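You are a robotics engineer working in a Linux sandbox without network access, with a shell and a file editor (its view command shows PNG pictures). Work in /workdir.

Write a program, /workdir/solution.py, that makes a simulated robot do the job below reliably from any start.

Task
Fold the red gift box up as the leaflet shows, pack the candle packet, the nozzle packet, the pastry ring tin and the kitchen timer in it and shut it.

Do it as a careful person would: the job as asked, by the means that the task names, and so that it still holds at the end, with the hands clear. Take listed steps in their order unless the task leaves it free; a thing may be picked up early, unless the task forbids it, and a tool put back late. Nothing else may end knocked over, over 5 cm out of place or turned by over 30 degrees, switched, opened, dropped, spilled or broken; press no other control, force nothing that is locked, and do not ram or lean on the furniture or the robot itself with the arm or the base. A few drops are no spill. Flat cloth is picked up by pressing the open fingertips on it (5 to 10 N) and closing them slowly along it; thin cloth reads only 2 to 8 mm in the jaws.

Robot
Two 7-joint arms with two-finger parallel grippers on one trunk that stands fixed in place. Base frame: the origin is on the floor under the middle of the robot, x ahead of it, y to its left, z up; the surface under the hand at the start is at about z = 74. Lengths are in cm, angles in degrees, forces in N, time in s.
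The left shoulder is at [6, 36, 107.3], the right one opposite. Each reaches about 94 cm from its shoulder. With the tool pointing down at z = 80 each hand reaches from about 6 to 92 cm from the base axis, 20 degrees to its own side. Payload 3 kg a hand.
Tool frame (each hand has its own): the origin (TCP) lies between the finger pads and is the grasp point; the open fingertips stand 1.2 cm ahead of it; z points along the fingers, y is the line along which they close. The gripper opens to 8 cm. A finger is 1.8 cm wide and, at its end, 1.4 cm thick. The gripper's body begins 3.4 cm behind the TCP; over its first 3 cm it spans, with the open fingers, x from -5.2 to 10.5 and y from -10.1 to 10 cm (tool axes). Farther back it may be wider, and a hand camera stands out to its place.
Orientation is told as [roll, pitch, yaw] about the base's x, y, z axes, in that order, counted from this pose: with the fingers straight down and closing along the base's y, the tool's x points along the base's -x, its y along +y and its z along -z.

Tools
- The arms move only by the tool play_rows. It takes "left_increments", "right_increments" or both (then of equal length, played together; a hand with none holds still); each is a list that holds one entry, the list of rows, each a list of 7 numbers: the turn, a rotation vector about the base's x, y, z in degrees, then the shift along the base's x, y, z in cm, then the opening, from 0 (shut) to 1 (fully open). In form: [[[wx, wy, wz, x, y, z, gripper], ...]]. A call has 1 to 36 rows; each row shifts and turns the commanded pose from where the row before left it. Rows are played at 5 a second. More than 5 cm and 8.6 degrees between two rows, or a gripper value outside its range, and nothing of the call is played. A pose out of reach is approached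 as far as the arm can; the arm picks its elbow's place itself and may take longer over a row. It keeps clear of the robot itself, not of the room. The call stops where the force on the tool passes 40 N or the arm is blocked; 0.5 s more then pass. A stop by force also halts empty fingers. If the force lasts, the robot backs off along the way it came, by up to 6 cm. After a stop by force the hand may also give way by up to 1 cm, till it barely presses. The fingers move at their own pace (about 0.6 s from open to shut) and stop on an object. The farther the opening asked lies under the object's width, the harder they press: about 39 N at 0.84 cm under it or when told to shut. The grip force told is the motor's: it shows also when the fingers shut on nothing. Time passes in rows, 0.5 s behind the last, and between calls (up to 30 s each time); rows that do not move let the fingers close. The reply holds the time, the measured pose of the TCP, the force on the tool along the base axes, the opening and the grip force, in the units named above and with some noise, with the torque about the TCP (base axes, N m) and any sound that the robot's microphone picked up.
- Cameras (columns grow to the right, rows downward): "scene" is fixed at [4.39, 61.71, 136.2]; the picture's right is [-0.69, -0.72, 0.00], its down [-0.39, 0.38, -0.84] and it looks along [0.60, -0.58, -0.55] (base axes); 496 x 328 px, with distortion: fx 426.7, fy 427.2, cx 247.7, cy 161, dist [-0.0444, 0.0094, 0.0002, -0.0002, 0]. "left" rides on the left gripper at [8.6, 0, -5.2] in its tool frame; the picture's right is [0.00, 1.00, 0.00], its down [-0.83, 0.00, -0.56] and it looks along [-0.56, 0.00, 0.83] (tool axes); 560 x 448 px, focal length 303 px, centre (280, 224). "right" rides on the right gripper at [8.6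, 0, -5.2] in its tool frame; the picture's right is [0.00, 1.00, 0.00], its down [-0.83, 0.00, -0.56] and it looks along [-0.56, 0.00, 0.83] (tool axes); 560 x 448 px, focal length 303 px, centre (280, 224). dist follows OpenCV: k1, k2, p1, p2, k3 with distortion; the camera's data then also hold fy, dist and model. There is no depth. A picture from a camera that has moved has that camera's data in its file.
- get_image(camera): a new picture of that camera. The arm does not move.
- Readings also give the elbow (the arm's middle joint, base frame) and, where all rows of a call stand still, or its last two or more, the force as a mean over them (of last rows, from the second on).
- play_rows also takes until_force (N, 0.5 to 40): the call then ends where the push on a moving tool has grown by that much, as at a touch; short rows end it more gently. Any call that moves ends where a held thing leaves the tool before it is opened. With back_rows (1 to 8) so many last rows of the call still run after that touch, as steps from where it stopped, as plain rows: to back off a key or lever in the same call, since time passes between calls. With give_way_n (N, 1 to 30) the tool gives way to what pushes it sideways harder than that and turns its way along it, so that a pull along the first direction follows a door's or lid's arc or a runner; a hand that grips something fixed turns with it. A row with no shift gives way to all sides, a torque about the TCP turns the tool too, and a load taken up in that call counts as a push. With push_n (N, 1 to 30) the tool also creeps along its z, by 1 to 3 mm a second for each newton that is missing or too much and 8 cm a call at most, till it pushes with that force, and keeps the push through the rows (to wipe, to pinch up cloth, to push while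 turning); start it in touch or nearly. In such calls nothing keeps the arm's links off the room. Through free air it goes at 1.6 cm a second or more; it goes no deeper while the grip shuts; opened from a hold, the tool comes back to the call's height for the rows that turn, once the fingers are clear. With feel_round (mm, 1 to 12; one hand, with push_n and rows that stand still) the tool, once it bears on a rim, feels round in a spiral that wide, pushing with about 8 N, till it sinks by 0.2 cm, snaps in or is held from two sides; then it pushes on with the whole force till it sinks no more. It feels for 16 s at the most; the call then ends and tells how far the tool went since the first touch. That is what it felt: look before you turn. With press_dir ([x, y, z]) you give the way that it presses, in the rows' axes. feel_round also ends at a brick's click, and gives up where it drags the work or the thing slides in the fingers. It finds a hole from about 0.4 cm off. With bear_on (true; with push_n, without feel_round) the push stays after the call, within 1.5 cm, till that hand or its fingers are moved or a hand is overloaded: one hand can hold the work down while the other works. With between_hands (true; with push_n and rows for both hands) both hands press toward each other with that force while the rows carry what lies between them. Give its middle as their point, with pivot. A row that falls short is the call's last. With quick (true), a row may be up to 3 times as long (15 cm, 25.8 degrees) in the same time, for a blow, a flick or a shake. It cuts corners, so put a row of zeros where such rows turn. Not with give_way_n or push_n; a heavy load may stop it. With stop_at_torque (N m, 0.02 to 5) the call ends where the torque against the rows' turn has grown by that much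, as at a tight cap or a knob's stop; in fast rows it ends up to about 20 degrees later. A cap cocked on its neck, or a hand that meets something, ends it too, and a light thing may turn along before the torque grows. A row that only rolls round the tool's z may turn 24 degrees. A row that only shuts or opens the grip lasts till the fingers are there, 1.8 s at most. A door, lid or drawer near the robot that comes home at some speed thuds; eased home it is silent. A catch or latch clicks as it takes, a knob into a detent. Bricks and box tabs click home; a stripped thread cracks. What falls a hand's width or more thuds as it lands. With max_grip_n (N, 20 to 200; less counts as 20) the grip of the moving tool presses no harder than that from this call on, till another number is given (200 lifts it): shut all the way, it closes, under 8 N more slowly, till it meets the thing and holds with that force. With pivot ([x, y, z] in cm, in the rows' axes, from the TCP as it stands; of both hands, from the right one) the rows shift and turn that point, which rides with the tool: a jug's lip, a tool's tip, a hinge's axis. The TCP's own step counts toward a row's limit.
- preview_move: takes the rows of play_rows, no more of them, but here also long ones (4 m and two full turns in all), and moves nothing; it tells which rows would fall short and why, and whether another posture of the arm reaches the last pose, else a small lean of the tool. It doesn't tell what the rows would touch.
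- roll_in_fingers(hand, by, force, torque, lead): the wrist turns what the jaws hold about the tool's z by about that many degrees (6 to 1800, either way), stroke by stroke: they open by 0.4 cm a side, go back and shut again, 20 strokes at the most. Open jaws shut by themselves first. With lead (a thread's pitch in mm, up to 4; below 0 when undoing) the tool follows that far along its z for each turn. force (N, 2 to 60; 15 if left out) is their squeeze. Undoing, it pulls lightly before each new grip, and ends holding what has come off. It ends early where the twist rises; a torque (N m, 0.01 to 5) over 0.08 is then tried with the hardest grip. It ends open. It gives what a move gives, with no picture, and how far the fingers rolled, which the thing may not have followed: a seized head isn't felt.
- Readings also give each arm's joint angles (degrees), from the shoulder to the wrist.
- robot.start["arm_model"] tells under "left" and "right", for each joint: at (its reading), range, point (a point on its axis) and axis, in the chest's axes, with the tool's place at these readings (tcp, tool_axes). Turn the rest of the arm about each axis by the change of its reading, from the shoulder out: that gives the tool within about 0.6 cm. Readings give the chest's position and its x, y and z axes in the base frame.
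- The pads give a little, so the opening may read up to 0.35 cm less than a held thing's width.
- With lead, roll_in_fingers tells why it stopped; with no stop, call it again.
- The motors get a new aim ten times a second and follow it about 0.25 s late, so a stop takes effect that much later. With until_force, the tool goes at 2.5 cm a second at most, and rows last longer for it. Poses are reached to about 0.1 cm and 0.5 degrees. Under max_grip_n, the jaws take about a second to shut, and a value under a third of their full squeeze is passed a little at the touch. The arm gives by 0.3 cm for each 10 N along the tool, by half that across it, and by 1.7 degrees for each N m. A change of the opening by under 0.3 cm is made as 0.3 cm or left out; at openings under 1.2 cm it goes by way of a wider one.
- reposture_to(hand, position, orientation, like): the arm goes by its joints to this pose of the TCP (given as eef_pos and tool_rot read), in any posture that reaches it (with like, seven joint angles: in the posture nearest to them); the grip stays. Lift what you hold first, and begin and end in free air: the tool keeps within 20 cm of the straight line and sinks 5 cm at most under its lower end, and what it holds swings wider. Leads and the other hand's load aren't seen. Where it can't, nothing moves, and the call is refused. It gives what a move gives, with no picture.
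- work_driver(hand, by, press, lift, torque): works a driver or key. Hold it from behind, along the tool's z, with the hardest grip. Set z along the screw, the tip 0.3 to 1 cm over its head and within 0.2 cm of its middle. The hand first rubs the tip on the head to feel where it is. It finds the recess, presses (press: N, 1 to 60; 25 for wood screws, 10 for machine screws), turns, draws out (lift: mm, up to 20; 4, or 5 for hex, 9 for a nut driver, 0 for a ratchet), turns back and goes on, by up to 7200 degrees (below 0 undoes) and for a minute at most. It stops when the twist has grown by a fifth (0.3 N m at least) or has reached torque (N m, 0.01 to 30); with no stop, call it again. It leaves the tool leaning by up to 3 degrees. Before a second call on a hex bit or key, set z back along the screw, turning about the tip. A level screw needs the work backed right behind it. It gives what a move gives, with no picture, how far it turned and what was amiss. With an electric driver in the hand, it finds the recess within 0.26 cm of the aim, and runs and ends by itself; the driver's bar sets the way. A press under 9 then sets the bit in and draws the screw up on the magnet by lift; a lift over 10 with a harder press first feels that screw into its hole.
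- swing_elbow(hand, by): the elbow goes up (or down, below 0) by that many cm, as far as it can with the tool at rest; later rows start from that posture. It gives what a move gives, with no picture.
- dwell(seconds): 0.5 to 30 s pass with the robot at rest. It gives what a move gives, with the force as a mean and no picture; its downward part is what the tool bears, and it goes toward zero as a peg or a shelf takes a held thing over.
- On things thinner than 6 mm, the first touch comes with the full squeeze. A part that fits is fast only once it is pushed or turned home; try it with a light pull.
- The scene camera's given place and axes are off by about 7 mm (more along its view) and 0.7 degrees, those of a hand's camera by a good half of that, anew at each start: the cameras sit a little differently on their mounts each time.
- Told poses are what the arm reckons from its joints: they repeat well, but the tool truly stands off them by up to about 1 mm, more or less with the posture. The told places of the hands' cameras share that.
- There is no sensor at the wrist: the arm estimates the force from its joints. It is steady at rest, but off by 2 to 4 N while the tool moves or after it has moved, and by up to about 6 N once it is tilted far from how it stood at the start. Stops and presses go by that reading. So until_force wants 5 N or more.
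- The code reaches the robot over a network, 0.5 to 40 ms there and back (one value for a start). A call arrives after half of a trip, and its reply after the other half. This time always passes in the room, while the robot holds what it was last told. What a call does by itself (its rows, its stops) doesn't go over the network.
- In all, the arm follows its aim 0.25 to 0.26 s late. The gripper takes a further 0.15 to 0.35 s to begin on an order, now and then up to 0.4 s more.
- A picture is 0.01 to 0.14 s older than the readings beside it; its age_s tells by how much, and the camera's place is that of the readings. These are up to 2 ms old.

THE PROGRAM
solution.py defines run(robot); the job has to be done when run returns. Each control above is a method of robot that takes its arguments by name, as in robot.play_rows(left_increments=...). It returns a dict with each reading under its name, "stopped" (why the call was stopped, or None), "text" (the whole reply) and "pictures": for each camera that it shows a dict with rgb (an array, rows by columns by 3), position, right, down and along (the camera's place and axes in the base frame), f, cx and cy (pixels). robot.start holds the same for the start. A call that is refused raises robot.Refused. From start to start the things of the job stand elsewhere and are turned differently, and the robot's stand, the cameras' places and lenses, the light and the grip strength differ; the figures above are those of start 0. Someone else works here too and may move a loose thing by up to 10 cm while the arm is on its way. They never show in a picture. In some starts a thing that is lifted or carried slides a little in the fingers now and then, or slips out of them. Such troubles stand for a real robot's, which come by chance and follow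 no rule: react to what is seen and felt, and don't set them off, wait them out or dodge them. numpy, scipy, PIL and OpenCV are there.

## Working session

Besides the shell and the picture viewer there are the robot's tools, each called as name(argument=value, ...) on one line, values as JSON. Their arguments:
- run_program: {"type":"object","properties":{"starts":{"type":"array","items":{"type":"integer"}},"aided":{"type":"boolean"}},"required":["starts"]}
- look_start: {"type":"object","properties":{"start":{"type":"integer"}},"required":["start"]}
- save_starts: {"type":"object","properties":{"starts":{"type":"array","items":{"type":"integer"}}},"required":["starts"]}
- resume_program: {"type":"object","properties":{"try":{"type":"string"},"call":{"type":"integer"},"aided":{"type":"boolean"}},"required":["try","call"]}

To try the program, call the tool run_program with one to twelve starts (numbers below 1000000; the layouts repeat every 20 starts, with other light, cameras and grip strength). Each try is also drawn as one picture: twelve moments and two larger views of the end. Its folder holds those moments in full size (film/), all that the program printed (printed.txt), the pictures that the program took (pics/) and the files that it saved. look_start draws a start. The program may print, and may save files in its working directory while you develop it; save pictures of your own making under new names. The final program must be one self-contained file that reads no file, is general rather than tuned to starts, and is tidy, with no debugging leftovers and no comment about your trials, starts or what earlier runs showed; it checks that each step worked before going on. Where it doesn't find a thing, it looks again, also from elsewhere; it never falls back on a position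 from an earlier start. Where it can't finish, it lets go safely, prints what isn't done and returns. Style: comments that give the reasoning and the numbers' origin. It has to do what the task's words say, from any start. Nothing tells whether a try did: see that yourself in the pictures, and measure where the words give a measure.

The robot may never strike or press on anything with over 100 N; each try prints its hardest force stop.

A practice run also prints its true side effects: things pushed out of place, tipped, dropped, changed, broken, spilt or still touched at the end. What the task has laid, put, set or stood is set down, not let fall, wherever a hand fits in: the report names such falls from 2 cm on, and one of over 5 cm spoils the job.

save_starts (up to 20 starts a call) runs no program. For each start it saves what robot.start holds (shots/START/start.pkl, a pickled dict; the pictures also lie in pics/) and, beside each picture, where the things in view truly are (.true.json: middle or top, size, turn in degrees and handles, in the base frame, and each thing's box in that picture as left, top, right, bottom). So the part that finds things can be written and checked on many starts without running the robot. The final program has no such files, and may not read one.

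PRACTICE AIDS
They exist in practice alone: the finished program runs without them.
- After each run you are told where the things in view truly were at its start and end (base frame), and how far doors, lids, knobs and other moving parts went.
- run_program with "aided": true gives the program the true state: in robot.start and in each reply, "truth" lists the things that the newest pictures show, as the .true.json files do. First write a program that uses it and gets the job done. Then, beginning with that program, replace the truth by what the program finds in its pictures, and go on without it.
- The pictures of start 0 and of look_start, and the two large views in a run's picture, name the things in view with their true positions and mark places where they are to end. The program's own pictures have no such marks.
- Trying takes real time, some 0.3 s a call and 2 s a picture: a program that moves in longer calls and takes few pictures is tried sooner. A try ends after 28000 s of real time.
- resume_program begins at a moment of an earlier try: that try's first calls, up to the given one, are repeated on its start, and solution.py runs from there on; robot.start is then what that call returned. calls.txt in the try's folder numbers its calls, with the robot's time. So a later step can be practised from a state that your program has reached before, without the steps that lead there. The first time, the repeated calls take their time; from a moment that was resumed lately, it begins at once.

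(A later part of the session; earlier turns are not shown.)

```bash
cd /workdir && awk '/pack the goods/{f=1} f' runs/078_start39/log.txt | cut -c1-200 | head -120
```

```text
== #510 pack the goods
  #518 locate candle miss 0.05 err [ 0.01 -0.1   0.  ] yaw -0 tilt 0/0 at [-2.13 28.19  1.4 ]
#518 t966 carry  score 4.0 [ 49.9 -18.6  -1.5] name=candle packet camera=-1 (4.2, np.True_)
  #540 locate candle miss 0.08 err [-0.2   0.04  0.1 ] yaw 0 tilt 0/0 at [-3.18 -1.5   1.4 ]
  #540 pack q0.90 err [-0.09  0.05 -0.29] 
#540 t1007 push_back  score 4.0 [ 49.8 -18.5  -1.3] name=candle packet end=-5.15 camera=-1 
  #556 locate candle miss 0.09 err [-0.17  0.05  0.1 ] yaw 1 tilt 0/0 at [-3.36 -5.28  1.4 ]
  #556 pack q0.85 err [-0.11  0.   -0.47] 
  #564 locate pastry miss 0.03 err [ 0.06 -0.08  0.  ] yaw 0 tilt 0/0 at [ 5.83 28.68  1.4 ]
#564 t1045 carry  score 4.0 [ 49.7 -18.3  -1.5] name=pastry ring tin camera=-1 (5.3, np.True_)
  #584 locate pastry miss 0.03 err [0.03 0.07 0.1 ] yaw 0 tilt 0/0 at [ 3.57 -0.94  1.4 ]
  #584 pack q0.92 err [ 0.09  0.1  -0.47] 
#584 t1080 push_back  score 4.0 [ 49.9 -18.2  -1.5] name=pastry ring tin end=-4.6 camera=-1 
  #598 locate pastry miss 0.04 err [-0.16  0.08  0.1 ] yaw -0 tilt 0/0 at [ 3.08 -4.94  1.4 ]
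  #598 pack q0.84 err [-0.13 -0.01 -0.38] 
#598 t1106 carry  score 4.0 [ 49.8 -17.8  -1.4] name=pastry ring tin camera=-1 (5.3, np.True_)
  #619 locate pastry miss 0.06 err [-0.1   0.09  0.1 ] yaw 0 tilt 0/0 at [ 3.65 -0.91  1.4 ]
  #619 pack q0.73 err [-0.01  0.03 -0.23] ba=35.9/26.9
#619 t1145 carry  score 4.0 [ 51.2 -13.3  -6.2] name=pastry ring tin camera=-1 (5.3, np.True_)
  #639 locate pastry miss 0.04 err [-0.02  0.06  0.1 ] yaw -0 tilt 0/0 at [ 3.71 -0.88  1.4 ]
  #639 pack q0.73 err [ 0.02 -0.   -0.14] ba=36.2/26.7
#639 t1181 carry  score 4.0 [52.7 -9.2 -7.1] name=pastry ring tin camera=-1 (5.3, np.True_)
  #659 locate pastry miss 0.04 err [-0.02  0.13  0.17] yaw 0 tilt 11/5 at [ 3.56 -0.63  1.77]
  #659 pack q0.51 err [ 0.01 -0.03  0.17] ba=36.3/29.9
#659 t1216 carry  score 4.0 [52.7 -9.2 -7.1] name=pastry ring tin camera=-1 (5.3, np.True_)
packing the pastry ring tin: the fingers do not get round the pastry ring tin
  #676 inspect q0.58 err [-0.02 -0.51 -0.75] li=-4.8/-1.4
  #682 recover q0.93 err [ 0.07 -0.21 -0.8 ] fr=83.8/89.4 to=89.1/87.5 in=90.0/91.6 ba=29.3/29.9 li=-1.2/-1.4 fl=39.2/51.1 NS=82.4/89.0 FS=88.1/90.4 NFE=90.0/89.6 FFE=84.6/89.6 NBE=84.8/83.2 FBE=86.5/
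  #689 inspect q0.78 err [ 0.05 -0.73 -0.52] fr=73.1/89.4 to=89.0/87.5 in=90.0/91.6 ba=30.0/29.9 li=-6.7/-1.4 fl=62.3/51.1 NS=81.3/89.0 FS=91.6/90.4 NFE=90.2/89.6 FFE=85.6/89.6 NBE=85.3/83.2 FBE=86.7/
  #704 locate pastry miss 0.04 err [-0.06  0.17  0.15] yaw 0 tilt 13/5 at [ 2.34 -4.45  1.75]
#704 t1274 carry  score 4.0 [ 54.6  -5.5 -10.5] name=pastry ring tin camera=-1 (5.3, np.True_)
  #725 locate pastry miss 0.04 err [-0.01  0.12  0.17] yaw -0 tilt 12/5 at [ 3.49 -0.53  1.77]
  #725 pack q0.45 err [ 0.36 -1.38 -1.69] fr=73.0/89.4 ba=29.7/17.1 li=-6.7/-1.4 fl=62.3/51.1 NS=81.8/89.0 FFE=85.6/89.6
#725 t1311 carry  score 4.0 [ 54.6  -5.5 -10.5] name=pastry ring tin camera=-1 (5.3, np.True_)
packing the pastry ring tin: the fingers do not get round the pastry ring tin
  #742 inspect q0.54 err [ 0.26 -0.7  -2.65] fr=73.2/89.4 ba=22.5/17.1 li=-11.2/-1.7 fl=62.8/51.1 NS=80.8/89.0 FFE=85.4/89.6 NBE=85.3/78.6
  #749 recover q0.81 err [ 0.9  -0.11 -2.97] fr=85.1/89.4 to=89.4/87.5 in=89.8/91.6 ba=-2.6/17.1 li=21.1/-1.7 fl=33.1/51.1 NS=66.1/89.0 FS=94.3/89.1 NFE=85.6/89.6 FFE=86.4/89.6 NBE=85.2/78.6 FBE=85.0/
  #756 inspect q0.74 err [ 0.44  0.08 -1.68] fr=83.8/89.4 to=89.4/87.5 in=89.8/91.6 ba=4.6/17.1 li=8.7/-1.7 fl=43.6/51.1 NS=77.7/89.0 FS=93.5/89.1 NFE=85.5/89.6 FFE=89.3/89.6 NBE=83.4/78.6 FBE=82.7/85
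  #771 locate pastry miss 0.04 err [-0.01  0.08  0.12] yaw -0 tilt 12/5 at [ 2.   -5.22  1.72]
#771 t1369 carry  score 4.0 [56.1 -1.4 -2.7] name=pastry ring tin camera=-1 (5.3, np.True_)
  #791 locate pastry miss 0.03 err [0.   0.06 0.23] yaw 0 tilt 17/11 at [ 3.79 -0.44  2.03]
  #791 pack q0.39 err [ 0.5  -0.82 -1.76] fr=83.4/89.4 ba=4.6/14.6 li=8.7/-1.5 fl=43.6/51.1 NS=77.8/89.0 FS=92.3/89.0 NFE=85.5/89.6 NBE=83.2/78.6 NW=88.0/92.2
#791 t1404 carry  score 4.0 [56.1 -1.4 -2.7] name=pastry ring tin camera=-1 (5.3, np.True_)
packing the pastry ring tin: the fingers do not get round the pastry ring tin
  #807 inspect q0.52 err [ 0.2  -1.38 -1.55] fr=83.8/89.4 ba=3.7/14.8 li=7.9/-1.7 fl=43.4/51.1 NS=77.3/89.0 FS=92.0/89.0 NFE=85.5/89.6 NBE=83.4/78.6 NW=88.3/92.2
  #814 recover q0.80 err [ 0.33 -0.2  -1.01] fr=92.5/89.4 to=90.8/87.5 in=89.8/91.6 ba=1.9/14.8 li=1.6/-1.7 fl=51.8/51.1 NS=77.4/89.0 FS=82.4/89.0 NFE=86.4/89.6 FFE=88.0/89.6 NBE=84.1/78.6 FBE=78.4/84
  #822 inspect q0.56 err [-0.    0.05 -0.31] fr=74.5/89.4 to=90.8/87.5 in=89.8/91.6 ba=4.1/14.8 li=-1.1/-1.7 fl=49.7/51.1 NS=82.8/89.0 FS=84.4/89.0 NFE=86.5/89.6 FFE=88.1/89.6 NBE=83.1/78.6 FBE=77.9/8
FAILED the box does not look as expected
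```

```bash
cd /workdir && cat src/j_pack.py
```

```text
# ---------------------------------------------------------------------------------------------
# Packing
# ---------------------------------------------------------------------------------------------
# The goods lie in two lanes and two rows, with a packet and a round good in each lane and each row.
# They keep within LANE of the middle, 0.8 cm clear of where the lid's wings come down.  The fingers
# need 2 to 3 cm before and behind a good, so the back row is set down short and pushed up to the ears.
LANE, REAR, FINGER_GAP = 6.25, -7.25, 1.95
GRIP_Z = 0.9                                # above a good's underside, the fingers miss the tray's rim
# The hand as boxes in the tool's frame: x from, x to, |y| from, |y| to, height above the fingers' end.
FINGER_BOXES = vec((-0.9, 0.9, 0, 1.4, 0), (-0.9, 0.9, 0, 2.0, 2.2), (-0.9, 0.9, 0, 2.6, 3.2))
BODY_BOXES = vec((-2.3, 2.3, 0, 10, 4.6), (-5.2, 0, 0, 1.6, 5.4), (0, 10.5, 0, 2, 6))


def berth(name, packed):
    """The u of a good's lane, the v at which it is set down and the v at which it ends."""
    good, in_back_row = GOODS[name], len(packed) < 2
    u = (LANE - good.length / 2) * (1 if is_round(name) == in_back_row else -1)
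    if in_back_row:
        return u, -3.6 + good.width / 2, REAR + good.width / 2
    behind = next(other for other in packed if is_round(other) != is_round(name))
    v = REAR + GOODS[behind].width + FINGER_GAP + good.width / 2
    return u, v, v


def peer(job, spots, height, camera):
    """Pictures from a height over places in the room; the left camera looks almost straight down."""
    R = leaning(-camera, 28, camera)
    poses = [job.in_box(Pose(vec(*spot[:2], TABLE + height) - R @ CAMERA, R, 8)) for spot in spots]
    job.enter(left=at_height(poses[0], max(20, poses[0].p[2])))
    views = []
    for pose in poses:
        job.go('left', pose)
        views.append(job.view('left'))
    return views


def look_at(job, spots, height):
    """Take pictures, and note all goods that they show whole."""
    views = perform(job, peer, options(spots=[spots], height=[height], camera=(-U, -V, V, U)))
    job.goods.update({name: seen for name in GOODS for seen in [find_good(views, name)] if seen and seen.miss < 0.3})
    return views


def locate(job, name):
    """Measure a good from near by; where it is not at its last place, look over the table first."""
    middle = box_frame(job.box)[1]
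    last = job.goods[name].p if name in job.goods else middle + 38 * V
    for spot in (None, last - 6 * U, middle, middle + 22 * V, middle + 45 * V - 8 * U, middle + 25 * V + 15 * U):
        with suppress(Trouble):
            if spot is not None:
                seen = find_good(look_at(job, [spot], 42), name)
                job.expect(seen, f'the {name} is not there')
                last = seen.p
            # From straighter above and from the front, the walls hide nothing of a good in the box.
            for aside in (8 * V, 5 * V - 5 * U):
                views = look_at(job, [last - 2 * V, last + aside], 26)
                seen = find_good(views, name, may_tilt=True)
                if seen and seen.miss < 0.4 and np.linalg.norm((seen.p - last)[:2]) < 4:
                    job.goods[name] = seen
                    return views
                last = seen.p if seen else last
    raise Trouble(f'the {name} is not to be found')


def obstacles(job, name):
    """Points on the box, the other goods and the floor round a good."""
    points = [RIMS[panel][0] @ R.T + t for panel, (R, t) in panel_frames(job.box).items() if panel != 'base']
    for other in job.goods.keys() - {name}:
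        top = np.split(corners(other, *job.goods[other][:2]), 2)[0]
        rim = np.vstack(np.linspace(top, np.roll(top, 1, 0), 2 if is_round(other) else 12))
        points += list(np.linspace(rim, job.goods[other].p + THICK / 2 * UP, 5))
    around = np.mgrid[-12:13, -12:13].reshape(2, -1).T + job.goods[name].p[:2]
    return np.vstack(points + [np.c_[around, np.full(len(around), TABLE + FLOOR)]])


def hand_room(pose, points):
    """Least distance of the points from the fingers and from the body, on their way in as well."""
    x, y, z = ((points - pose.p) @ pose.R).T[..., None]
    boxes = np.vstack([FINGER_BOXES + vec(0, 0, 0.5, 0.5, 0) * pose.opening, BODY_BOXES]).T
    outside = np.maximum([np.maximum(boxes[0] - x, x - boxes[1]), np.maximum(boxes[2] - abs(y), abs(y) - boxes[3]),
                          boxes[4] - (TIP - z)], 0)
    return [part.min() for part in np.split(np.linalg.norm(outside, axis=0), [len(FINGER_BOXES)], axis=1)]


def grips(job, name):
    """Ways to take a good, the best first, as (pose, width, whether it can go to its berth that way)."""
    good, (p, R, _) = GOODS[name], job.goods[name]
    normal = R[:, 2] * np.sign(R[2, 2])
    spins = range(0, 180, 15) if is_round(name) else (0, 90)
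    jaws = [(R @ turn(UP, spin) @ V, good.length if spin else good.width) for spin in spins] + [(normal, THICK)]
    lowest = TABLE + FLOOR + GRIP_Z
    points, choices = obstacles(job, name), []
    for (y, width), up, way, slack in product(jaws, (normal, UP), (1, -1), (2, 0.7)):
        z = (up @ y) * y - up
        if z[2] < -cos(50):
            z = unit(z)
            pose = tool(p + z * min(0.8, (lowest - p[2]) / z[2]), np.c_[np.cross(way * y, z), way * y, z],
                        min(width + slack, 8))
            direct = width == good.width and -z @ normal > cos(10)
            # Chance breaks ties, so that a grip which has failed is not repeated for ever.
            fingers, body = hand_room(pose, points)
            merit = (min(fingers, body, 0.7) + 0.3 * direct + slack / 20 - pose.R[0, 0] / 20 - z[2] / 2
                     + job.random.uniform(0, 0.08))
            if body > 0.2:
                choices.append((merit, (job.in_box(pose), width, direct)))
    return [grip for _, grip in sorted(choices, key=lambda choice: -choice[0])[:8]]


def free_spot(job, name):
    """A place before the box (u, v) to lay a good down flat and take it anew."""
    def room(spot):
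        place = job.in_room(Pose(vec(*spot, 1), DOWN, 0)).p
        others = [np.linalg.norm(place - seen.p) - 3 for other, seen in job.goods.items() if other != name]
        return min(job.room.distance(place[None])[0], place[0] - job.room.edge, spot[1] - WALL_V, *others)

    return max(product(range(-4, 13, 2), range(13, 24, 2)), key=room)


def carry(job, name, grip, place, spot, camera):
    """Take a good and set it down: at its place in the box, or else at a free spot on the table."""
    pose, width, direct = grip
    seen = job.in_box(Pose(*job.goods[name][:2], 0))
    R = axes(-UP, camera * U)
    if not direct:
        # The hand leans so as to bring the good nearer to level; it drops flat from there.
        normal = pose.R.T @ seen.R[:, 2]
        R = R @ turn(V, np.clip(wrap(heading((-normal[2], normal[0])), 180), -28, 35))
    held = (corners(name, *seen[:2]) - pose.p) @ pose.R @ R.T
    floor = FLOOR if direct else 0
    down = Pose(vec(*(place if direct else spot), floor - held[:, 2].min()) - held.mean(0) * (1, 1, 0), R, 0)

    job.enter(left=at_height(pose, 20))
    job.go('left', shifted(pose, -7 * pose.R[:, 2]))
    job.confirm_good(name)
    job.approach('left', shifted(pose, -4.5 * pose.R[:, 2]))
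    job.expect(job.touch('left', pose, 8) < 0.5, f'the fingers do not get round the {name}')
    job.pinch('left', (width - 0.6, width + 0.3), 20)
    # It stays as low as the other goods allow, and rises only to cross the wall.
    way = [shifted(pose._replace(opening=0), 3 * UP)]
    distance = np.linalg.norm(pose.p[:2])
    if distance > 16:                       # the front wall's corner, a good and a finger make 16 cm
        way.append(down._replace(p=way[0].p * (16 / distance, 16 / distance, 1)))
    if direct or distance < 16:
        over_wall = max(down.p[2] - floor + WALL + 1.4, way[0].p[2])
        way += [at_height(way[-1], over_wall), at_height(down, over_wall)]
    job.approach('left', *way, at_height(down, way[-1].p[2]), step=2.5)
    job.expect(job.touch('left', shifted(down, 1.2 * UP), 8, step=0.5) < 0.4, f'the {name} has come down on something')
    job.touch('left', shifted(down, -0.5 * UP), 6)
    job.grip('left', job.width('left') + 0.7)
    job.rise('left', 16)
    return job.in_room(shifted(down, held.mean(0))).p, direct


def push_back(job, name, start, end, camera):
    """The fingers spread between the front wall and a good of the back row, and so push it up to its place.

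    A plain push would drag the light box along.
    """
    def spread(v, z, slack=0.0):
        # The inner wall's face is at v = 7.33, and at its top the finger is 2.6 cm thick.
        rear, front = v + GOODS[name].width / 2 + FINGER + slack, 7.33 - 2.6 - slack / 2
        return tool((start[0], (rear + front) / 2, z), axes(-UP, camera * U), max(front - rear, 0))

    job.enter(left=spread(start[1], 19, 0.6))
    job.approach('left', spread(start[1], 4, 0.6))
    job.expect(job.touch('left', spread(start[1], 1.2, 0.6), 8) < 0.5, f'there is no room before the {name}')
    job.go('left', *[spread(end, 1.2)] * 5, *[spread(end, 1.2, 0.6)] * 4, spread(end, 6, 0.6), step=0.4)
    job.rise('left', 16)
    return job.in_room(Pose(vec(start[0], end, LYING), DOWN, 0)).p


def pack(job, name, packed):
    """Bring a good to its berth and see that it lies there; returns False after a mishap."""
    u, v, end = berth(name, packed)
    set_down = False
    for _ in range(6):
        views = locate(job, name)
        if set_down:
            job.follow(views)
        seen = job.goods[name]
        (at_u, at_v, z), R, _ = job.in_box(Pose(seen.p, seen.R, 0))
        askew = 0 if is_round(name) else abs(wrap(heading(R[:, 0]), 180))
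        in_lane = (set_down and z < LYING + 0.5 and abs(R[2, 2]) > cos(10) and abs(at_u - u) < 0.45
                   and askew < 8 and end - 0.6 < at_v < v + 0.8)
        if in_lane and at_v < end + (0.35 if end < v else 0.8):
            return True
        try:
            if in_lane:
                place = perform(job, push_back, options(name=[name], start=[(at_u, at_v)], end=[end], camera=(-1, 1)))
            else:
                place, set_down = perform(job, carry, options(name=[name], grip=grips(job, name), place=[(u, v)],
                                                              spot=[free_spot(job, name)], camera=(-1, 1)))
            job.goods[name] = seen._replace(p=place)
        except Trouble as trouble:
            print(f'packing the {name}: {trouble}')
            recover(job, name)
            return False
    return False


def recover(job, name):
    """Set down what the hand still holds, and look where the good and the box have got to."""
    job.sync('left')
    pose = job.aim('left')
    if pose.opening == 0:
        job.goods[name] = job.goods[name]._replace(p=job.aims['left'].p)
        if job.width('left') > THICK - 0.5:
            with suppress(Trouble):
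                job.touch('left', at_height(pose, GRIP_Z + TIP - 0.5), 6)
    back_off(job)
    inspect(job)
    look_at(job, [job.goods[name].p - 6 * U], 42)


def visit_berths(job, camera):
    """Stands for all of the packing when a place is chosen for it."""
    poses = [tool((u, v, 1), axes(-UP, camera * U), 6) for u, v in ((4, -2), (-4, -2), (-4, 3), (4, 3))]
    job.enter(left=at_height(poses[0], 20))
    job.go('left', *poses)


def pack_goods(job):
    def ease(name):
        # Near goods come first, and those whose way to the box leads over no other one.
        start = job.goods[name].p
        way = np.linspace(start, box_frame(job.box)[1], 30)[:, :2]
        gaps = [np.linalg.norm(way - job.goods[other].p[:2], axis=1).min() for other in waiting if other != name]
        distance = np.linalg.norm(way[-1] - way[0])
        return min(gaps + [7]) - distance / 8 + (50 if distance < 14 else -2 * mishaps[name])

    make_room(job, visit_berths, options(camera=(-1, 1)))
    for name in GOODS.keys() - job.goods.keys():
        locate(job, name)
    job.room.mind(3)
    packed, waiting, mishaps = [], list(GOODS), dict.fromkeys(GOODS, 0)
    while waiting:
        # The second good of a row is of the other shape than the first.
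        name = max((name for name in waiting if len(packed) % 2 == 0 or is_round(name) != is_round(packed[-1])), key=ease)
        if pack(job, name, packed):
            packed.append(name)
            waiting.remove(name)
        else:
            mishaps[name] += 1
            job.expect(mishaps[name] < 8, f'could not pack the {name}')
    middle = box_frame(job.box)[1]
    look_at(job, [middle - 5 * V, middle + 5 * V], 30)
    for name, seen in job.goods.items():
        reach = np.abs(corners(name, *job.in_box(Pose(seen.p, seen.R, 0))[:2])).max(0)
        job.expect(np.all(reach < (SIDE_U, WALL_V, WALL)), f'the {name} does not lie in the box')
    job.room.mind(0)
    inspect(job)
```

```bash
cd /workdir && grep -n "GOODS = " -A8 src/e_world.py; grep -n "THICK\b.*=\|LYING.*=" src/e_world.py | head -3; echo; for d in runs/07[458]_*; do grep -A2 "push_back  score" $d/log.txt | grep -E "push_back|locate" | sed -E 's/.*name=(\w+).*end=(\S+).*/\1 end \2/; s/.*err (\[.*\]) yaw (\S+).* at (.*)/\3 err \1/' | paste - - - - | sed "s|^|${d:5:11} |"; done | cut -c1-190
```

```text
6:GOODS = {'candle packet': Good(218, 6.6, 4.2, (0, 2.1)), 'nozzle packet': Good(337, 6.2, 4.4, (0, 2.1)),
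7-         'pastry ring tin': Good(130, 5.3, 5.3, (1.3, 2)), 'kitchen timer': Good(46, 5.55, 5.55, (1.1, 1.5))}
8-THICK = 2.1                                 # all four are as high as this, to a millimetre
9-FLOOR = 0.35                                # the tray's floor and the box's lie this high
10-LYING = FLOOR + THICK / 2                   # the height of a good's middle there
11-Sighting = namedtuple('Sighting', 'p R miss')       # a good's middle, its axes, the fit's miss in cm
12-COMPASS = np.c_[cos(np.arange(0, 360, 15)), sin(np.arange(0, 360, 15))]
13-
14-
8:THICK = 2.1                                 # all four are as high as this, to a millimetre
10:LYING = FLOOR + THICK / 2                   # the height of a good's middle there

074_start2 pastry end -4.6	[ 3.43 -4.53  1.4 ] err [-0.05  0.06  0.1 ]	nozzle end -5.05	[-3.37 -5.06  1.4 ] err [-0.03 -0.01  0.1 ]
075_start21 kitchen end -4.47	[ 3.35 -4.47  1.4 ] err [-0.02 -0.    0.  ]	nozzle end -5.05	[-3.19 -5.13  1.4 ] err [-0.07 -0.02  0.1 ]
075_start24 kitchen end -4.47	[ 3.34 -4.51  1.4 ] err [-0.18  0.02  0.  ]	nozzle end -5.05	[-3.48 -5.14  1.4 ] err [-0.11  0.06  0.1 ]
075_start25 kitchen end -4.47	[ 3.2  -4.43  1.4 ] err [-0.01 -0.05  0.  ]	candle end -5.15	[-3.02 -5.2   1.4 ] err [ 0.04 -0.04  0.1 ]
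075_start26 kitchen end -4.47	[ 3.39 -4.5   1.4 ] err [-0.12  0.06  0.  ]	candle end -5.15	[-3.05 -5.3   1.4 ] err [-0.13 -0.12  0.1 ]
075_start28 nozzle end -5.05	[-3.22 -5.08  1.4 ] err [-0.08 -0.05  0.1 ]	pastry end -4.6	[ 3.39 -4.6   1.4 ] err [-0.08 -0.04  0.1 ]
075_start33 pastry end -4.6	[ 3.54 -4.69  1.4 ] err [ 0.  -0.1  0.1]	nozzle end -5.05	[-3.25 -5.11  1.4 ] err [-0.08 -0.09  0.1 ]
075_start35 kitchen end -4.47	[ 3.57 -4.46  1.4 ] err [0.13 0.11 0.  ]	nozzle end -5.05	[-2.66 -5.29  1.4 ] err [ 0.1  -0.13  0.1 ]
075_start36 kitchen end -4.47	[ 3.17 -4.46  1.4 ] err [0.02 0.12 0.  ]	candle end -5.15	[-2.97 -5.22  1.4 ] err [0.14 0.02 0.1 ]
078_start27 pastry end -4.6	[ 3.65 -4.53  1.95] err [-0.22  0.13  0.65]	candle end -5.15	[-3.15 -5.34  1.4 ] err [ 0.   -0.11  0.1 ]
078_start29 nozzle end -5.05	[-3.22 -5.13  1.4 ] err [ 0.   -0.06  0.1 ]	kitchen end -4.47	[ 3.12 -4.47  1.4 ] err [0.01 0.   0.  ]
078_start31 pastry end -4.6	[ 3.56 -4.54  1.4 ] err [-0.21  0.07  0.1 ]	candle end -5.15	[-3.03 -5.16  1.4 ] err [0.02 0.08 0.1 ]
078_start37 pastry end -4.6	[ 3.56 -4.53  1.4 ] err [0.16 0.09 0.1 ]	nozzle end -5.05	[-3.43 -4.97  1.4 ] err [0.05 0.21 0.1 ]
078_start39 candle end -5.15	[-3.36 -5.28  1.4 ] err [-0.17  0.05  0.1 ]	pastry end -4.6	[ 3.08 -4.94  1.4 ] err [-0.16  0.08  0.1 ]
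078_start43 kitchen end -4.47	[ 3.46 -4.44  1.4 ] err [-0.    0.07  0.  ]	candle end -5.15	[-2.89 -5.28  1.4 ] err [0.03 0.05 0.1 ]
078_start52 candle end -5.15	[-3.15 -5.05  1.4 ] err [0.04 0.15 0.1 ]	kitchen end -4.47	[ 3.36 -4.39  1.4 ] err [0.06 0.13 0.  ]
```

```bash
cd /workdir && awk '/shut the box/{f=1} f' runs/078_start29/log.txt | cut -c1-190 | head -90; sed -n '/^def shut_lid/,$p' src/i_lid.py
```

```text
== #664 shut the box
#664 t1181 shut_lid  score 3.4 [ 49.2 -21.7   0.3] lean=22 
    #673 ba=35  fl=52   [49.1 -21.5 0.0] L(-7.50 3.32 3.15|-1 1 0|2.88 0) 
    #674 ba=35  fl=52   [49.2 -21.5 0.0] L(-7.62 3.30 3.15|-2 1 1|0.29 26) 
    #675 ba=35  fl=52   [49.2 -21.5 0.0] L(-7.61 3.30 3.16|-2 2 2|0.29 25) 
    #676  li=-1 fl=52 NW=91 FW=90 [49.2 -21.5 0.0] L(-7.61 3.28 3.17|-1 1 0|0.29 26) 
    #677  li=33 fl=52 NW=91 FW=90 [49.2 -21.5 0.0] L(-7.62 3.33 3.15|-1 1 -0|0.29 26) 
    #678  li=34 fl=52 NW=91 FW=90 [49.2 -21.5 0.0] L(-7.62 3.32 3.16|-0 0 -0|0.29 26) 
    #679  li=34 fl=52 NW=91 FW=90 [49.2 -21.5 0.0] L(-7.62 3.32 3.16|-1 0 0|3.99 0) 
    #680  li=34 fl=52 NW=91 FW=90 [49.2 -21.5 0.0] L(-7.55 6.71 8.08|-2 -1 -2|3.99 0) 
    #681  li=34 fl=52 NW=91 FW=90 [49.2 -21.5 0.0] L(-0.01 9.74 3.75|-2 2 2|3.00 0) 
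    #682  li=34 fl=52 NW=91 FW=90 [49.2 -21.6 0.0] L(-0.04 8.99 3.72|-1 2 0|3.00 0) 
    #683  li=52 fl=54 NW=91 FW=90 [49.2 -21.7 0.0] L(-0.04 9.08 3.73|-1 2 -0|3.00 0) 
    #684  li=53 fl=54 NW=91 FW=90 [49.2 -21.7 0.0] L(-0.02 9.10 3.72|-1 -0 0|3.00 0) 
    #685 ba=90 li=54  NW=91  [49.2 -21.8 0.0] L(-0.03 9.18 3.72|-1 0 0|3.00 0) R(0.11 -5.60 7.98|3 2 2|7.99 1)
    #686 ba=90 li=72 fl=54   [49.3 -21.6 0.0] L(-0.12 9.03 3.74|-1 1 0|3.00 0) R(-0.00 -4.80 5.57|2 1 3|7.99 1)
    #687 ba=90 li=72 fl=54   [49.3 -21.5 0.0] L(-0.12 11.76 5.72|-2 0 -0|3.00 0) R(-0.01 -4.89 5.55|3 2 1|7.99 0)
    #688 ba=90 li=67 fl=94   [49.3 -21.5 0.0] L(-0.08 7.69 5.40|-0 7 -6|3.00 0) R(0.01 -5.05 6.00|-1 -6 15|7.99 0)
    #689 ba=89 li=69 fl=91   [49.3 -21.5 0.0] L(-0.04 7.75 5.45|-1 1 -1|3.00 0) R(0.03 -5.04 6.09|2 -3 5|7.98 0)
    #690 ba=84 li=67 fl=65   [49.3 -21.5 0.0] L(-0.04 7.67 5.44|-1 0 0|3.00 0) 
shut_lid broken off: the flap does not go in
  #701 inspect q0.86 err [ 0.14 -0.16  0.34] to=89.0/85.4 in=90.0/93.8 ba=51.8/48.8 li=36.1/38.7 fl=57.2/57.1 NBE=83.1/87.1
#701 t1245 shut_lid  score 3.5 [ 49.4 -21.7   0.3] lean=22 
   #703 posture off by 14 [  32.    1.   -1.  135.   72.   41. -115.] [45.5, 0.7, -14.4, 135.4, 72.5, 41.2, -115.5]
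    #709  li=39 fl=57   [49.3 -21.5 0.0] L(0.02 9.74 3.73|-3 0 0|3.09 0) 
    #710  li=39 fl=57   [49.3 -21.6 0.0] L(0.11 8.97 3.72|-2 2 0|3.09 0) 
    #711 ba=48 li=39   FW=90 [49.3 -21.7 0.0] L(0.11 9.03 3.74|-2 -0 -0|3.09 0) R(0.23 -18.98 5.88|2 0 2|7.98 0)
    #712 ba=90 li=71 fl=57   [49.3 -21.7 0.0] L(0.11 9.04 3.77|-2 1 -0|3.09 0) R(0.31 -4.78 5.60|2 0 2|7.99 0)
    #713 ba=90 li=71 fl=57   [49.3 -21.7 0.0] L(0.09 11.91 5.84|-1 2 -1|3.09 0) R(0.31 -4.80 5.59|2 1 2|7.99 0)
    #714 ba=90 li=67 fl=95   [49.4 -21.7 0.0] L(0.06 7.75 5.43|0 7 -4|3.08 0) R(0.24 -4.97 5.98|0 -4 11|7.99 1)
    #715 ba=90 li=68 fl=92   [49.4 -21.6 0.0] L(0.05 7.70 5.36|-2 3 0|3.08 0) R(0.25 -4.99 6.06|0 -2 5|7.98 0)
    #716 ba=84 li=66 fl=65   [49.4 -21.7 0.0] L(0.09 7.77 5.41|-1 1 0|3.09 0) 
shut_lid broken off: the flap does not go in
  #727 inspect q0.83 err [ 0.09 -0.18 -0.01] to=89.1/85.4 in=90.0/93.7 ba=51.3/49.1 li=38.7/40.1 fl=56.5/57.1 NBE=83.1/87.1
#727 t1284 shut_lid  score 3.8 [ 49.5 -21.9  -0. ] lean=22 
    #735  li=40 fl=57   [49.4 -21.7 0.0] L(0.09 9.68 3.74|-1 1 1|3.09 0) 
    #736  li=40 fl=57   [49.4 -21.9 0.0] L(0.06 9.02 3.76|-2 2 1|3.09 0) 
    #737 ba=49 li=40   FW=90 [49.4 -21.9 0.0] L(0.07 9.05 3.74|-2 1 1|3.09 0) R(-0.01 -19.04 5.91|4 2 1|7.98 0)
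    #738 ba=90 li=71 fl=57   [49.4 -21.8 0.0] L(0.08 8.95 3.75|-1 2 1|3.09 0) R(0.02 -4.85 5.61|3 -0 3|7.98 0)
    #739 ba=90 li=71 fl=57   [49.4 -21.8 0.0] L(0.07 11.82 5.79|-1 -0 0|3.09 0) R(0.01 -4.87 5.61|3 -0 2|7.98 0)
    #740 ba=90 li=67 fl=96   [49.4 -21.8 0.0] L(0.10 7.61 5.48|0 7 -4|3.07 0) R(0.02 -5.00 6.03|0 -3 13|7.99 1)
    #741 ba=88 li=80 fl=106   [49.4 -21.8 0.0] L(0.09 7.44 5.76|-2 4 -0|3.09 0) R(0.08 -4.99 4.83|2 -2 4|7.98 0)
    #742 ba=88 li=81 fl=94 NW=91 FW=90 [49.4 -21.7 0.0]  R(0.08 -4.96 4.75|3 -1 4|7.99 0)
    #743 ba=88 li=94  NW=91 FW=90 [49.4 -21.7 0.0]  R(0.07 -4.89 3.15|1 2 4|7.99 1)
    #744 ba=88 li=94  NW=91 FW=90 [49.4 -21.7 0.0]  R(0.07 -4.89 3.15|1 2 3|7.99 1)
    #745 ba=88 li=94 fl=86 NW=91 FW=90 [49.4 -21.7 0.0]  R(0.05 -6.91 8.05|4 3 2|7.98 0)
  #751 inspect q0.96 err [ 0.12 -0.05  0.15] to=89.1/85.5 in=90.0/93.7 ba=88.5/87.5 li=93.8/94.0 fl=88.0/85.7 FS=92.7/89.5 NBE=83.6/89.4 FBE=86.2/89.5
== #751 END keep 0.57 clicks 2
def shut_lid(job, lean):
    """The right hand raises the lid from behind and presses it down; the left tucks the flap in."""
    def finger(point, slant, opening=8, depth=1.0):
        """The right hand's front finger on a point: with its back (depth 1) or its pad (0)."""
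        return tool(point, leaning(-V, slant, -U), opening, (opening / 2 + depth * FINGER) * V)

    def on_lid(total, distance, slant=28, opening=8, depth=1.0):
        hinge, along, normal = lid_at(total)
        return finger(hinge + distance * along - CARD / 2 * normal, slant, opening, depth)

    def lifting(total):
        if total > 60:
            return on_lid(total, LID - 1.5, 30, np.interp(total, (70, 110), (0, 8)))
        pose = on_lid(total, LID, 30, 0)    # the lid's end rides on the slanting finger
        return shifted(pose, np.interp(total, (34, 55), (0.7, 1.5)) * pose.R[:, 2])

    def on_ridge(total, slant=0):
        """Pressing straight down on the flap's hinge, so that the box does not slide."""
        hinge, along, _ = lid_at(total)
        return finger(hinge + LID * along + CARD / 2 * UP, slant, depth=0.5)

    def backing(gape):
        """The front finger on the lid, `gape` degrees from shut, and the rear one behind the back wall."""
        reach = 8 * cos(28) - 0.2
        return finger((0, -WALL_V + reach, 5.23 + reach * np.tan(np.radians(gape))), 28, depth=0)

    def fence(v, z, slant):
        """The corner of the left fingers' end that is nearest to the box."""
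        pose = tool((0, v, z), across('left', slant), 3)
        return shifted(pose, 0.9 * pose.R[:, 0])

    # While the lid is pushed over, the left fingers stand before the front wall.  At this slant the
    # gripper's body is 0.8 cm off the flap's way and its camera 1.2 cm above the table.
    stop = fence(WALL_V + 0.2, 4.4, 47)
    total = job.box['back'] + job.box['lid']
    if job.box['lid'] < 25:
        hold = tool((-SIDE_U, 3.5, 3.2), across('left', 35), 3)
        behind = shifted(lifting(total), -5 * V)
        begin(job, left=shifted(hold, -14 * hold.R[:, 2]), right=at_height(behind, max(behind.p[2], 18)))
        take(job, 'left', hold, (0.1, 0.7))
        job.approach('right', behind, shifted(lifting(total), -V))
        job.go('right', *map(lifting, np.append(np.arange(total, 124, 4), 124)))
        job.go('right', on_lid(124, 14.5, 10), on_lid(124, 15.2, 0), on_ridge(124), step=0.7)
        give_up(job, 'left')
        job.approach('left', shifted(stop, vec(0, 5, 5)), shifted(stop, V))
        job.go('left', stop)
        # The wings enter the tray on the way to 143 degrees.  Then the finger slides back along the
        # lid, slanting so that it does not drag the box, and clears the flap for the left hand.
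        job.go('right', *map(on_ridge, np.linspace(124, 143, 14)))
        job.go('right', *[on_ridge(143, slant) for slant in np.linspace(0, 29, 8)])
        job.go('right', on_lid(143, LID), on_lid(143, 8.9), step=0.5)
        job.go('right', *[on_lid(total, 8.9) for total in np.linspace(143, 152, 5)],
               *[on_lid(total, 7.5, depth=0) for total in np.linspace(152, 160, 5)], backing(18))
    else:
        # A lid that has been down before stands about upright, and a level push brings it over.
        behind = finger((0, -16, 8.5), 40, depth=0)
        begin(job, left=shifted(stop, vec(0, 8, 12)), right=shifted(behind, vec(0, -8, 10)))
        job.approach('left', shifted(stop, vec(0, 5, 5)), shifted(stop, V))
        job.go('left', stop)
        job.approach('right', shifted(behind, -4 * V), behind)
        job.go('right', backing(18), step=0.6)
    # To clear the inner wall the flap has to be at 98 degrees when the lid is 15 degrees from shut.
    # The fingers' almost upright sides push it there; a push from above would only sink the lid.
    job.approach('left', shifted(stop, 4 * V), fence(13, 6.1, lean), fence(11, 6.1, lean))
    job.go('left', fence(6.6, 6.1, lean), step=0.35)
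    try:
        job.expect(job.touch('right', backing(11.5), 10) < 0.3, 'the flap does not go in')
    except Trouble:
        job.go('right', shifted(job.aim('right'), vec(0, -3, 4)), step=1)
        raise
    job.go('left', fence(8.8, 6.3, lean), fence(12, 12, lean), step=1)
    job.touch('right', backing(-1), 25)
    job.wait(SOAK)
    job.go('right', shifted(job.aim('right'), vec(0, -2, 5)), step=1)
    leave(job)
```

```bash
cd /workdir && for s in 52 43 27 31 37; do echo "== $s $(grep 'shut_lid  score' runs/078_start$s/log.txt | cut -c1-80)"; awk '/shut the box/{f=1} f' runs/078_start$s/log.txt | grep '^    #' | tail -8 | head -6 | cut -c1-150; done; grep -l "flap does not" runs/07*/log.txt; sed -n '/^def lid_at/,/^def /p' src/i_lid.py | head -12
```

```text
== 52 #702 t1239 shut_lid  score 4.0 [ 54.9 -29.9 -15. ] lean=10 
    #723 ba=90 li=71 fl=54   [55.0 -30.0 -15.0] L(-0.11 9.06 3.73|1 0 2|2.99 0) R(0.01 -4.76 5.59|-0 1 4|7.96 0)
    #724 ba=90 li=71 fl=54   [55.0 -29.9 -15.0] L(-0.10 11.84 5.95|0 2 1|2.99 0) R(-0.02 -4.89 5.60|-1 1 4|7.96 0)
    #725 ba=90 li=70 fl=107   [55.0 -29.9 -15.0] L(0.03 7.48 5.87|-0 3 -1|2.99 0) R(-0.02 -4.95 5.74|0 0 7|7.96 1)
    #726 ba=86 li=82 fl=102   [55.0 -29.9 -15.0] L(0.04 7.53 5.93|-1 4 1|2.99 0) R(-0.00 -4.98 4.75|3 -3 4|7.98 1)
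    #727 ba=86 li=82 fl=92 NW=92 FW=91 [55.0 -29.8 -15.0]  R(-0.01 -4.99 4.73|1 1 1|7.94 0)
    #728 ba=88 li=93  NW=92 FW=90 [55.0 -29.8 -15.0]  R(-0.02 -4.87 3.23|1 2 5|7.96 1)
== 43 #715 t1297 shut_lid  score 4.0 [ 55.1 -34.1 -15.3] lean=10 
    #735 ba=90 li=73 fl=52   [55.1 -34.1 -15.0] L(0.03 9.00 3.77|1 2 0|2.96 0) R(0.01 -4.74 5.44|1 -1 1|7.96 0)
    #736 ba=90 li=72 fl=52   [55.1 -34.0 -15.0] L(0.01 11.81 5.98|1 0 2|2.96 0) R(0.02 -4.85 5.48|-1 1 1|7.96 0)
    #737 ba=88 li=75 fl=106   [55.2 -34.0 -15.0] L(-0.06 7.35 6.03|1 3 -0|2.96 0) R(-0.07 -4.92 5.49|-1 -2 2|7.96 0)
    #738 ba=87 li=82 fl=106   [55.2 -34.0 -15.0] L(-0.08 7.39 5.96|1 3 -0|2.96 0) R(-0.02 -4.95 4.77|-3 -3 4|8.00 1)
    #739 ba=86 li=83 fl=92 NW=91 FW=92 [55.2 -33.9 -15.0]  R(-0.00 -4.95 4.70|-1 -0 2|8.00 0)
    #740 ba=88 li=94  NW=90 FW=92 [55.2 -33.9 -15.0]  R(-0.11 -4.99 3.13|0 1 3|7.96 1)
== 27 #755 t1328 shut_lid  score 4.0 [ 47.4 -17.   -4.4] lean=10 
    #778 ba=90 li=72 fl=53   [47.5 -17.0 -4.0] L(-0.10 8.95 3.73|-2 2 -2|2.98 0) R(-0.27 -4.81 5.53|-0 1 5|7.98 0)
    #779 ba=90 li=72 fl=53   [47.5 -17.0 -4.0] L(-0.11 11.82 5.88|-1 3 -1|2.98 0) R(-0.26 -4.84 5.54|-0 1 4|7.98 0)
    #780 ba=90 li=69 fl=104   [47.5 -17.0 -4.0] L(-0.04 7.63 5.91|-2 3 -3|2.98 0) R(-0.19 -4.90 5.78|-1 -2 10|7.98 0)
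    #781 ba=86 li=82 fl=100   [47.5 -17.0 -4.0] L(-0.01 7.60 6.00|-1 5 0|2.98 0) R(-0.21 -4.88 4.79|2 -3 7|7.98 1)
    #782 ba=86 li=82 fl=92 NW=91 FW=91 [47.5 -16.9 -4.0]  R(-0.23 -4.88 4.72|1 0 7|7.98 1)
    #783 ba=88 li=94  NW=90 FW=90 [47.5 -16.9 -4.0]  R(-0.14 -4.84 3.20|1 1 6|7.98 1)
== 31 #692 t1225 shut_lid  score 4.0 [ 56.1 -33.9 -15.3] lean=10 
    #712 ba=90 li=72 fl=54   [56.1 -34.0 -15.0] L(0.02 9.03 3.77|-1 1 2|2.98 0) R(0.15 -4.67 5.53|-2 1 4|8.00 0)
    #713 ba=90 li=71 fl=54   [56.2 -33.9 -15.0] L(-0.04 11.81 5.97|0 1 0|2.98 0) R(0.07 -4.83 5.57|-2 1 4|8.00 1)
    #714 ba=90 li=69 fl=105   [56.2 -33.9 -15.0] L(-0.12 7.54 5.83|-1 1 -1|2.98 0) R(0.09 -4.88 5.76|-3 -2 8|8.00 1)
    #715 ba=86 li=82 fl=102   [56.2 -33.9 -15.0] L(-0.07 7.51 5.92|-1 2 1|2.98 0) R(0.07 -4.91 4.76|-4 -4 4|8.00 0)
    #716 ba=86 li=82 fl=92 NW=91 FW=93 [56.2 -33.8 -15.0]  R(0.08 -4.94 4.71|-3 -2 3|8.00 0)
    #717 ba=88 li=93  NW=91 FW=93 [56.2 -33.8 -15.0]  R(-0.11 -4.89 3.20|-2 1 3|8.00 1)
== 37 #695 t1220 shut_lid  score 4.0 [ 55.1 -34.1 -15.5] lean=10 
    #715 ba=90 li=72 fl=54   [55.1 -34.1 -15.0] L(0.05 8.96 3.70|2 1 0|2.97 0) R(0.08 -4.81 5.56|-1 0 2|7.95 0)
    #716 ba=90 li=72 fl=54   [55.1 -34.1 -15.0] L(0.08 11.89 5.95|1 2 1|2.97 0) R(0.07 -4.83 5.54|0 0 2|7.95 0)
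    #717 ba=90 li=70 fl=107   [55.2 -34.1 -16.0] L(-0.23 7.42 5.86|1 3 -1|2.97 0) R(0.08 -4.90 5.72|0 -1 6|7.95 1)
    #718 ba=87 li=81 fl=105   [55.2 -34.1 -16.0] L(-0.18 7.46 5.95|1 4 1|2.97 0) R(0.05 -4.95 4.80|-0 -4 4|7.98 1)
    #719 ba=87 li=82 fl=92 NW=89 FW=90 [55.2 -34.0 -16.0]  R(0.06 -4.94 4.71|0 -1 2|7.95 1)
    #720 ba=88 li=94  NW=88 FW=89 [55.2 -34.0 -15.0]  R(-0.07 -4.82 3.20|-1 2 3|7.98 1)
runs/078_start29/log.txt
def lid_at(total):
    """The lid's frame as it is pushed over: the back wall rises first, till it meets the ears."""
    back = total if total < 60 else np.interp(total, (60, 75, 100, 114), (60, 71, 86, 90))
    return lid_frame(back, total - back)


def shut_lid(job, lean):
```

```bash
cd /workdir && cat src/g_plan.py; cat dry.py | head -60; grep -n "no free way" -B12 -A6 runs/078_start27/log.txt | cut -c1-170
```

```text
# ---------------------------------------------------------------------------------------------
# Planning: where the box has to lie for a motion, and in which postures the arms begin it
# ---------------------------------------------------------------------------------------------
# A plan's score is the least of: the gap between the arms in cm, the gap to the things on the
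# table plus 2.5 cm, and a third of the joints' margin in degrees.  The robot itself refuses rows
# where the modelled gap between the arms comes to about 1 cm.
AMPLE, LEAST = 4.0, 1.5
Plan = namedtuple('Plan', 'score place variant postures')


def rehearse(job, motion, variant):
    """The hands' poses along a motion, about 3 cm or 12 degrees apart."""
    rehearsal = Rehearsal(job)
    motion(rehearsal, **variant)
    path = rehearsal.path[:1]
    for poses in rehearsal.path:
        if any(np.linalg.norm(p.p - path[-1][hand].p) + 10 * np.linalg.norm(p.R - path[-1][hand].R) > 2.9
               for hand, p in poses.items()):
            path.append(poses)
    return path


def ways(job, hand, path, places):
    """For each place, an arm's best ways along the path, as (score, cost, first posture, balls)."""
    arm, now = job.arms[hand], job.joints(hand)
    goals = [[moved(poses[hand], *box_frame(place)) if hand in poses else PARKED[hand] for place in places]
             for poses in path]
    p, R = (np.array([[pose[k] for pose in row] for row in goals]) for k in (0, 1))
    seeds = np.vstack([now, job.random.uniform(arm.low + 20, arm.high - 20, (90 if len(places) > 1 else 300, 7))])
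    which = np.repeat(np.arange(len(places)), len(seeds))
    q, miss = arm.solve(np.tile(seeds, (len(places), 1)), p[0, which], R[0, which], 25)
    useful = np.flatnonzero((miss < 0.2) & (arm.margin(q) > 3 * LEAST))
    useful = useful[np.unique(np.c_[which, np.round(q / 25)][useful], axis=0, return_index=True)[1]]
    q, which = q[useful], which[useful]
    track, score = [], np.full(len(q), AMPLE)
    for t in range(len(path)):
        if t == 0 or not np.array_equal(p[t, 0], p[t - 1, 0]) or not np.array_equal(R[t, 0], R[t - 1, 0]):
            q, miss = arm.solve(q, p[t, which], R[t, which], 2)
            elbow = arm.frames(q)[:, 3, :3, 3]          # to stay high, off the trunk and not far behind it
            score = np.min([score, np.where(miss < 0.3, arm.margin(q) / 3, -miss), elbow[:, 2] - TABLE - 20,
                            np.hypot(*elbow[:, :2].T) - 22, elbow[:, 0] + 14, arm.own_gap(q)], 0)
        track.append(q)
    track = np.stack(track, 1)
    cost = np.abs(track[:, 0] - now).sum(1) / 800      # of equals, the nearest posture wins
    elbows = arm.frames(track[:, 0])[:, 3, :3, 3]
    chosen = [[] for _ in places]
    for i in np.argsort(cost - score):
        others = chosen[which[i]]
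        if score[i] > LEAST and len(others) < 6 and all(np.linalg.norm(elbows[i] - elbows[j]) > 5 for j in others):
            others.append(i)
    return [[(min(score[i], job.room.clearance(balls) + 2.5), cost[i], track[i, 0], balls)
             for i in indices for balls in [arm.balls(track[i])]] for indices in chosen]


def best_plan(job, motion, variants, places):
    """Earlier variants and nearer places are preferred.  The score is 0 if nothing can be done."""
    best, merit = Plan(0, None, None, None), 0
    for rank, variant in enumerate(variants):
        if merit > AMPLE - 0.5:
            break
        path = rehearse(job, motion, variant)
        for place, lefts, rights in zip(places, *(ways(job, hand, path, places) for hand in HANDS)):
            effort = (rank / 10 + np.hypot(place['x'] - job.box['x'], place['y'] - job.box['y']) / 60
                      + abs(place['yaw'] - job.box['yaw']) / 200)
            for left, right in product(lefts, rights):
                score, cost = min(left[0], right[0]), left[1] + right[1] + effort
                if score > LEAST and score - cost > merit:
                    score = min(score, arm_gap(left[3], right[3]))
                    if score > LEAST and score - cost > merit:
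                        best, merit = Plan(score, place, variant, dict(left=left[2], right=right[2])), score - cost
    return best


def free_places(job):
    """Places to which the box can be slid without meeting a thing or leaving the table."""
    places = [dict(job.box, x=job.room.edge + x, y=y, yaw=yaw)
              for x in range(9, 28, 3) for y in range(-38, -7, 4) for yaw in range(-45, 76, 15)]
    tightest = min(job.room.leeway(job.box), 1.5) - 0.5

    def reachable(place):
        return all(job.room.leeway({key: old + k * (place[key] - old) for key, old in job.box.items()}) >= tightest
                   for k in (0.2, 0.4, 0.6, 0.8))

    places = [place for place in places if job.room.bears(place) and job.room.leeway(place) > 2 and reachable(place)]
    # Both cameras have to get there as well.
    path = rehearse(job, watch, dict(left=FRONT_VIEWS[0], right=END_VIEWS[1]))
    return [place for place, *found in zip(places, *(ways(job, hand, path, places) for hand in HANDS)) if all(found)]


def perform(job, motion, variants=({},)):
    """Play a motion where the box lies."""
    plan = best_plan(job, motion, variants, [job.box])
    if plan.score < LEAST:
        raise Trouble(f'the arms cannot reach for {motion.__name__}')
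    job.postures = plan.postures
    return motion(job, **plan.variant)


def make_room(job, motion, variants=({},)):
    """Slide the box to a better place for a motion, unless it lies well enough."""
    here = best_plan(job, motion, variants, [job.box]).score if job.room.bears(job.box) else 0
    if here < AMPLE - 1:
        plan = best_plan(job, motion, variants, free_places(job))
        if plan.score > here + 0.5:
            perform(job, slide_box, options(place=[plan.place], lean=(0, 20), camera=(1, -1), hand=HANDS[::-1]))
            inspect(job)


def options(**choices):
    """Every combination of the choices, as variants for a motion."""
    return [dict(zip(choices, values)) for values in product(*choices.values())]
"""dry run of the planner and all motions on the kinematic stand-in"""
import sys,glob,pickle,time,fake
exec(''.join(open(f).read() for f in sorted(glob.glob('/workdir/src/[a-k]_*.py'))))
np.set_printoptions(precision=1,suppress=True,linewidth=200)
rooms=pickle.load(open('/workdir/ex/rooms.pkl','rb'))
class Dry(Job):
    def look(s,expected): s.box.update(expected)
    def view(s,hand): return None
    def confirm(s,*a): pass
    goods={}
    clicks=property(lambda s:2,lambda s,v:None)
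    def touch(s,hand,pose,force,step=0): s.go(hand,pose); return .6 if abs(pose.p[2]-.6)<.05 and pose.opening==0 else 0
    def pinch(s,*a): pass
    def bear_on(s,*a): pass
    def expect(s,c,t):
        if 'free way' in t and sys._getframe(1).f_locals['gap']<1.5: print('      route',t[-10:],round(sys._getframe(1).f_locals['gap'],1),sys._getframe(3).f_code.co_name)
        Job.expect(s,c or 'is not felt' in t,t)
_best=best_plan; SV=[]
def best_plan(job,motion,variants,places):
    t=time.time(); p=_best(job,motion,variants,places)
    if motion is watch and p.variant and len(variants)>2: SV.append([i for i,v in enumerate(variants) if v is p.variant][0])
    if len(places)>1 or p.score<3 or motion is slide_box:
        print('  %-12s n=%d score %.1f'%(motion.__name__,len(places),p.score),p.place and vec(*[p.place[k] for k in POSE]),p.variant and {k:(round(float(v)) if isinstance(v,float) else v) for k,v in p.variant.items() if k not in("place","peaks","force","peak","right","left")},'%.1fs'%(time.time()-t))
    return p
def survey(job):
    d,b,G=rooms[I]; job.together(step=4, **{hand: [pose] for hand, pose in overview(job).items()}); job.room=Room.__new__(Room); job.room.__dict__.update(d); job.box=dict(b); perform(job,close_up); leave(job); inspect(job)
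    print('== layout',I,vec(*[b[k] for k in POSE]),'edge',job.room.edge)
STEPS=(('s',survey),)+STEPS[1:6]+(('p',lambda job: make_room(job,visit_berths,options(camera=(-1,1)))),)+STEPS[7:]
RealJob=Job
for I in map(int,sys.argv[1:]):
    f=fake.Fake(I); job=Dry(f); t=time.time()
    try:
        for n,st in STEPS: st(job)
    except Trouble as e: print('FAILED',e)
    f.report(1.5,2); print('cpu %.0f'%(time.time()-t),SV); SV.clear()
131-  #471 inspect q0.95 err [-0.05 -0.15  0.45] to=89.0/85.5 in=90.0/93.6 ba=13.7/14.5 li=0.9/-0.6 NW=90.6/91.0 FW=90.8/90.8
132-#471 t865 roll_tray  score 3.9 [ 47.  -22.2   0.5] lean=20 camera=-1 hand=right 
133-  #499 inspect q0.93 err [-0.06 -0.13  0.02] to=89.0/85.1 in=90.0/94.0 ba=36.2/36.8 li=0.3/-0.7
134-== #499 pack the goods
135-  #509 locate pastry miss 0.06 err [-0.07 -0.11  0.  ] yaw 0 tilt 0/0 at [ 5.72 41.12  1.4 ]
136-#509 t937 carry  score 4.0 [ 47.  -22.3   1. ] name=pastry ring tin camera=-1 (5.3, np.True_)
137-  #535 locate pastry miss 0.17 err [-0.18  0.02  0.1 ] yaw 0 tilt 0/0 at [ 3.57 -0.92  1.4 ]
138-  #535 pack q0.94 err [-0.04 -0.   -0.1 ] to=89.0/85.1 in=90.0/94.0
139-#535 t984 push_back  score 3.8 [ 47.1 -22.2   0.9] name=pastry ring tin end=-4.6 camera=1 
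140-  #549 locate pastry miss 0.27 err [-0.22  0.13  0.65] yaw 0 tilt 0/0 at [ 3.65 -4.53  1.95]
141-  #549 pack q0.91 err [-0.1  -0.02  0.12] to=89.0/85.1 in=90.0/94.0
142-#549 t1010 carry  score 4.0 [ 47.1 -21.8   1.1] name=pastry ring tin camera=-1 (5.3, np.True_)
143:packing the pastry ring tin: there is no free way for the right arm
144-  #565 inspect q0.92 err [-0.15 -0.1   0.33] to=89.0/85.1 in=90.0/94.0 fl=48.7/52.1
145-  #582 locate pastry miss 0.25 err [-0.21  0.11  0.1 ] yaw -0 tilt 0/0 at [ 3.62 -4.87  1.4 ]
146-#582 t1056 carry  score 4.0 [ 47.1 -21.9   1.3] name=pastry ring tin camera=-1 (5.3, np.True_)
147-  #611 locate pastry miss 0.26 err [-0.22  0.1   0.1 ] yaw 0 tilt 0/0 at [ 3.61 -0.88  1.4 ]
148-  #611 pack q0.88 err [-0.09 -0.13 -0.02] to=89.0/85.1 in=90.0/94.0 ba=32.2/29.1 fl=48.7/52.1
149-  #621 locate candle miss 0.05 err [-0.12 -0.02  0.  ] yaw 1 tilt 0/0 at [-5.2  39.44  1.4 ]
```

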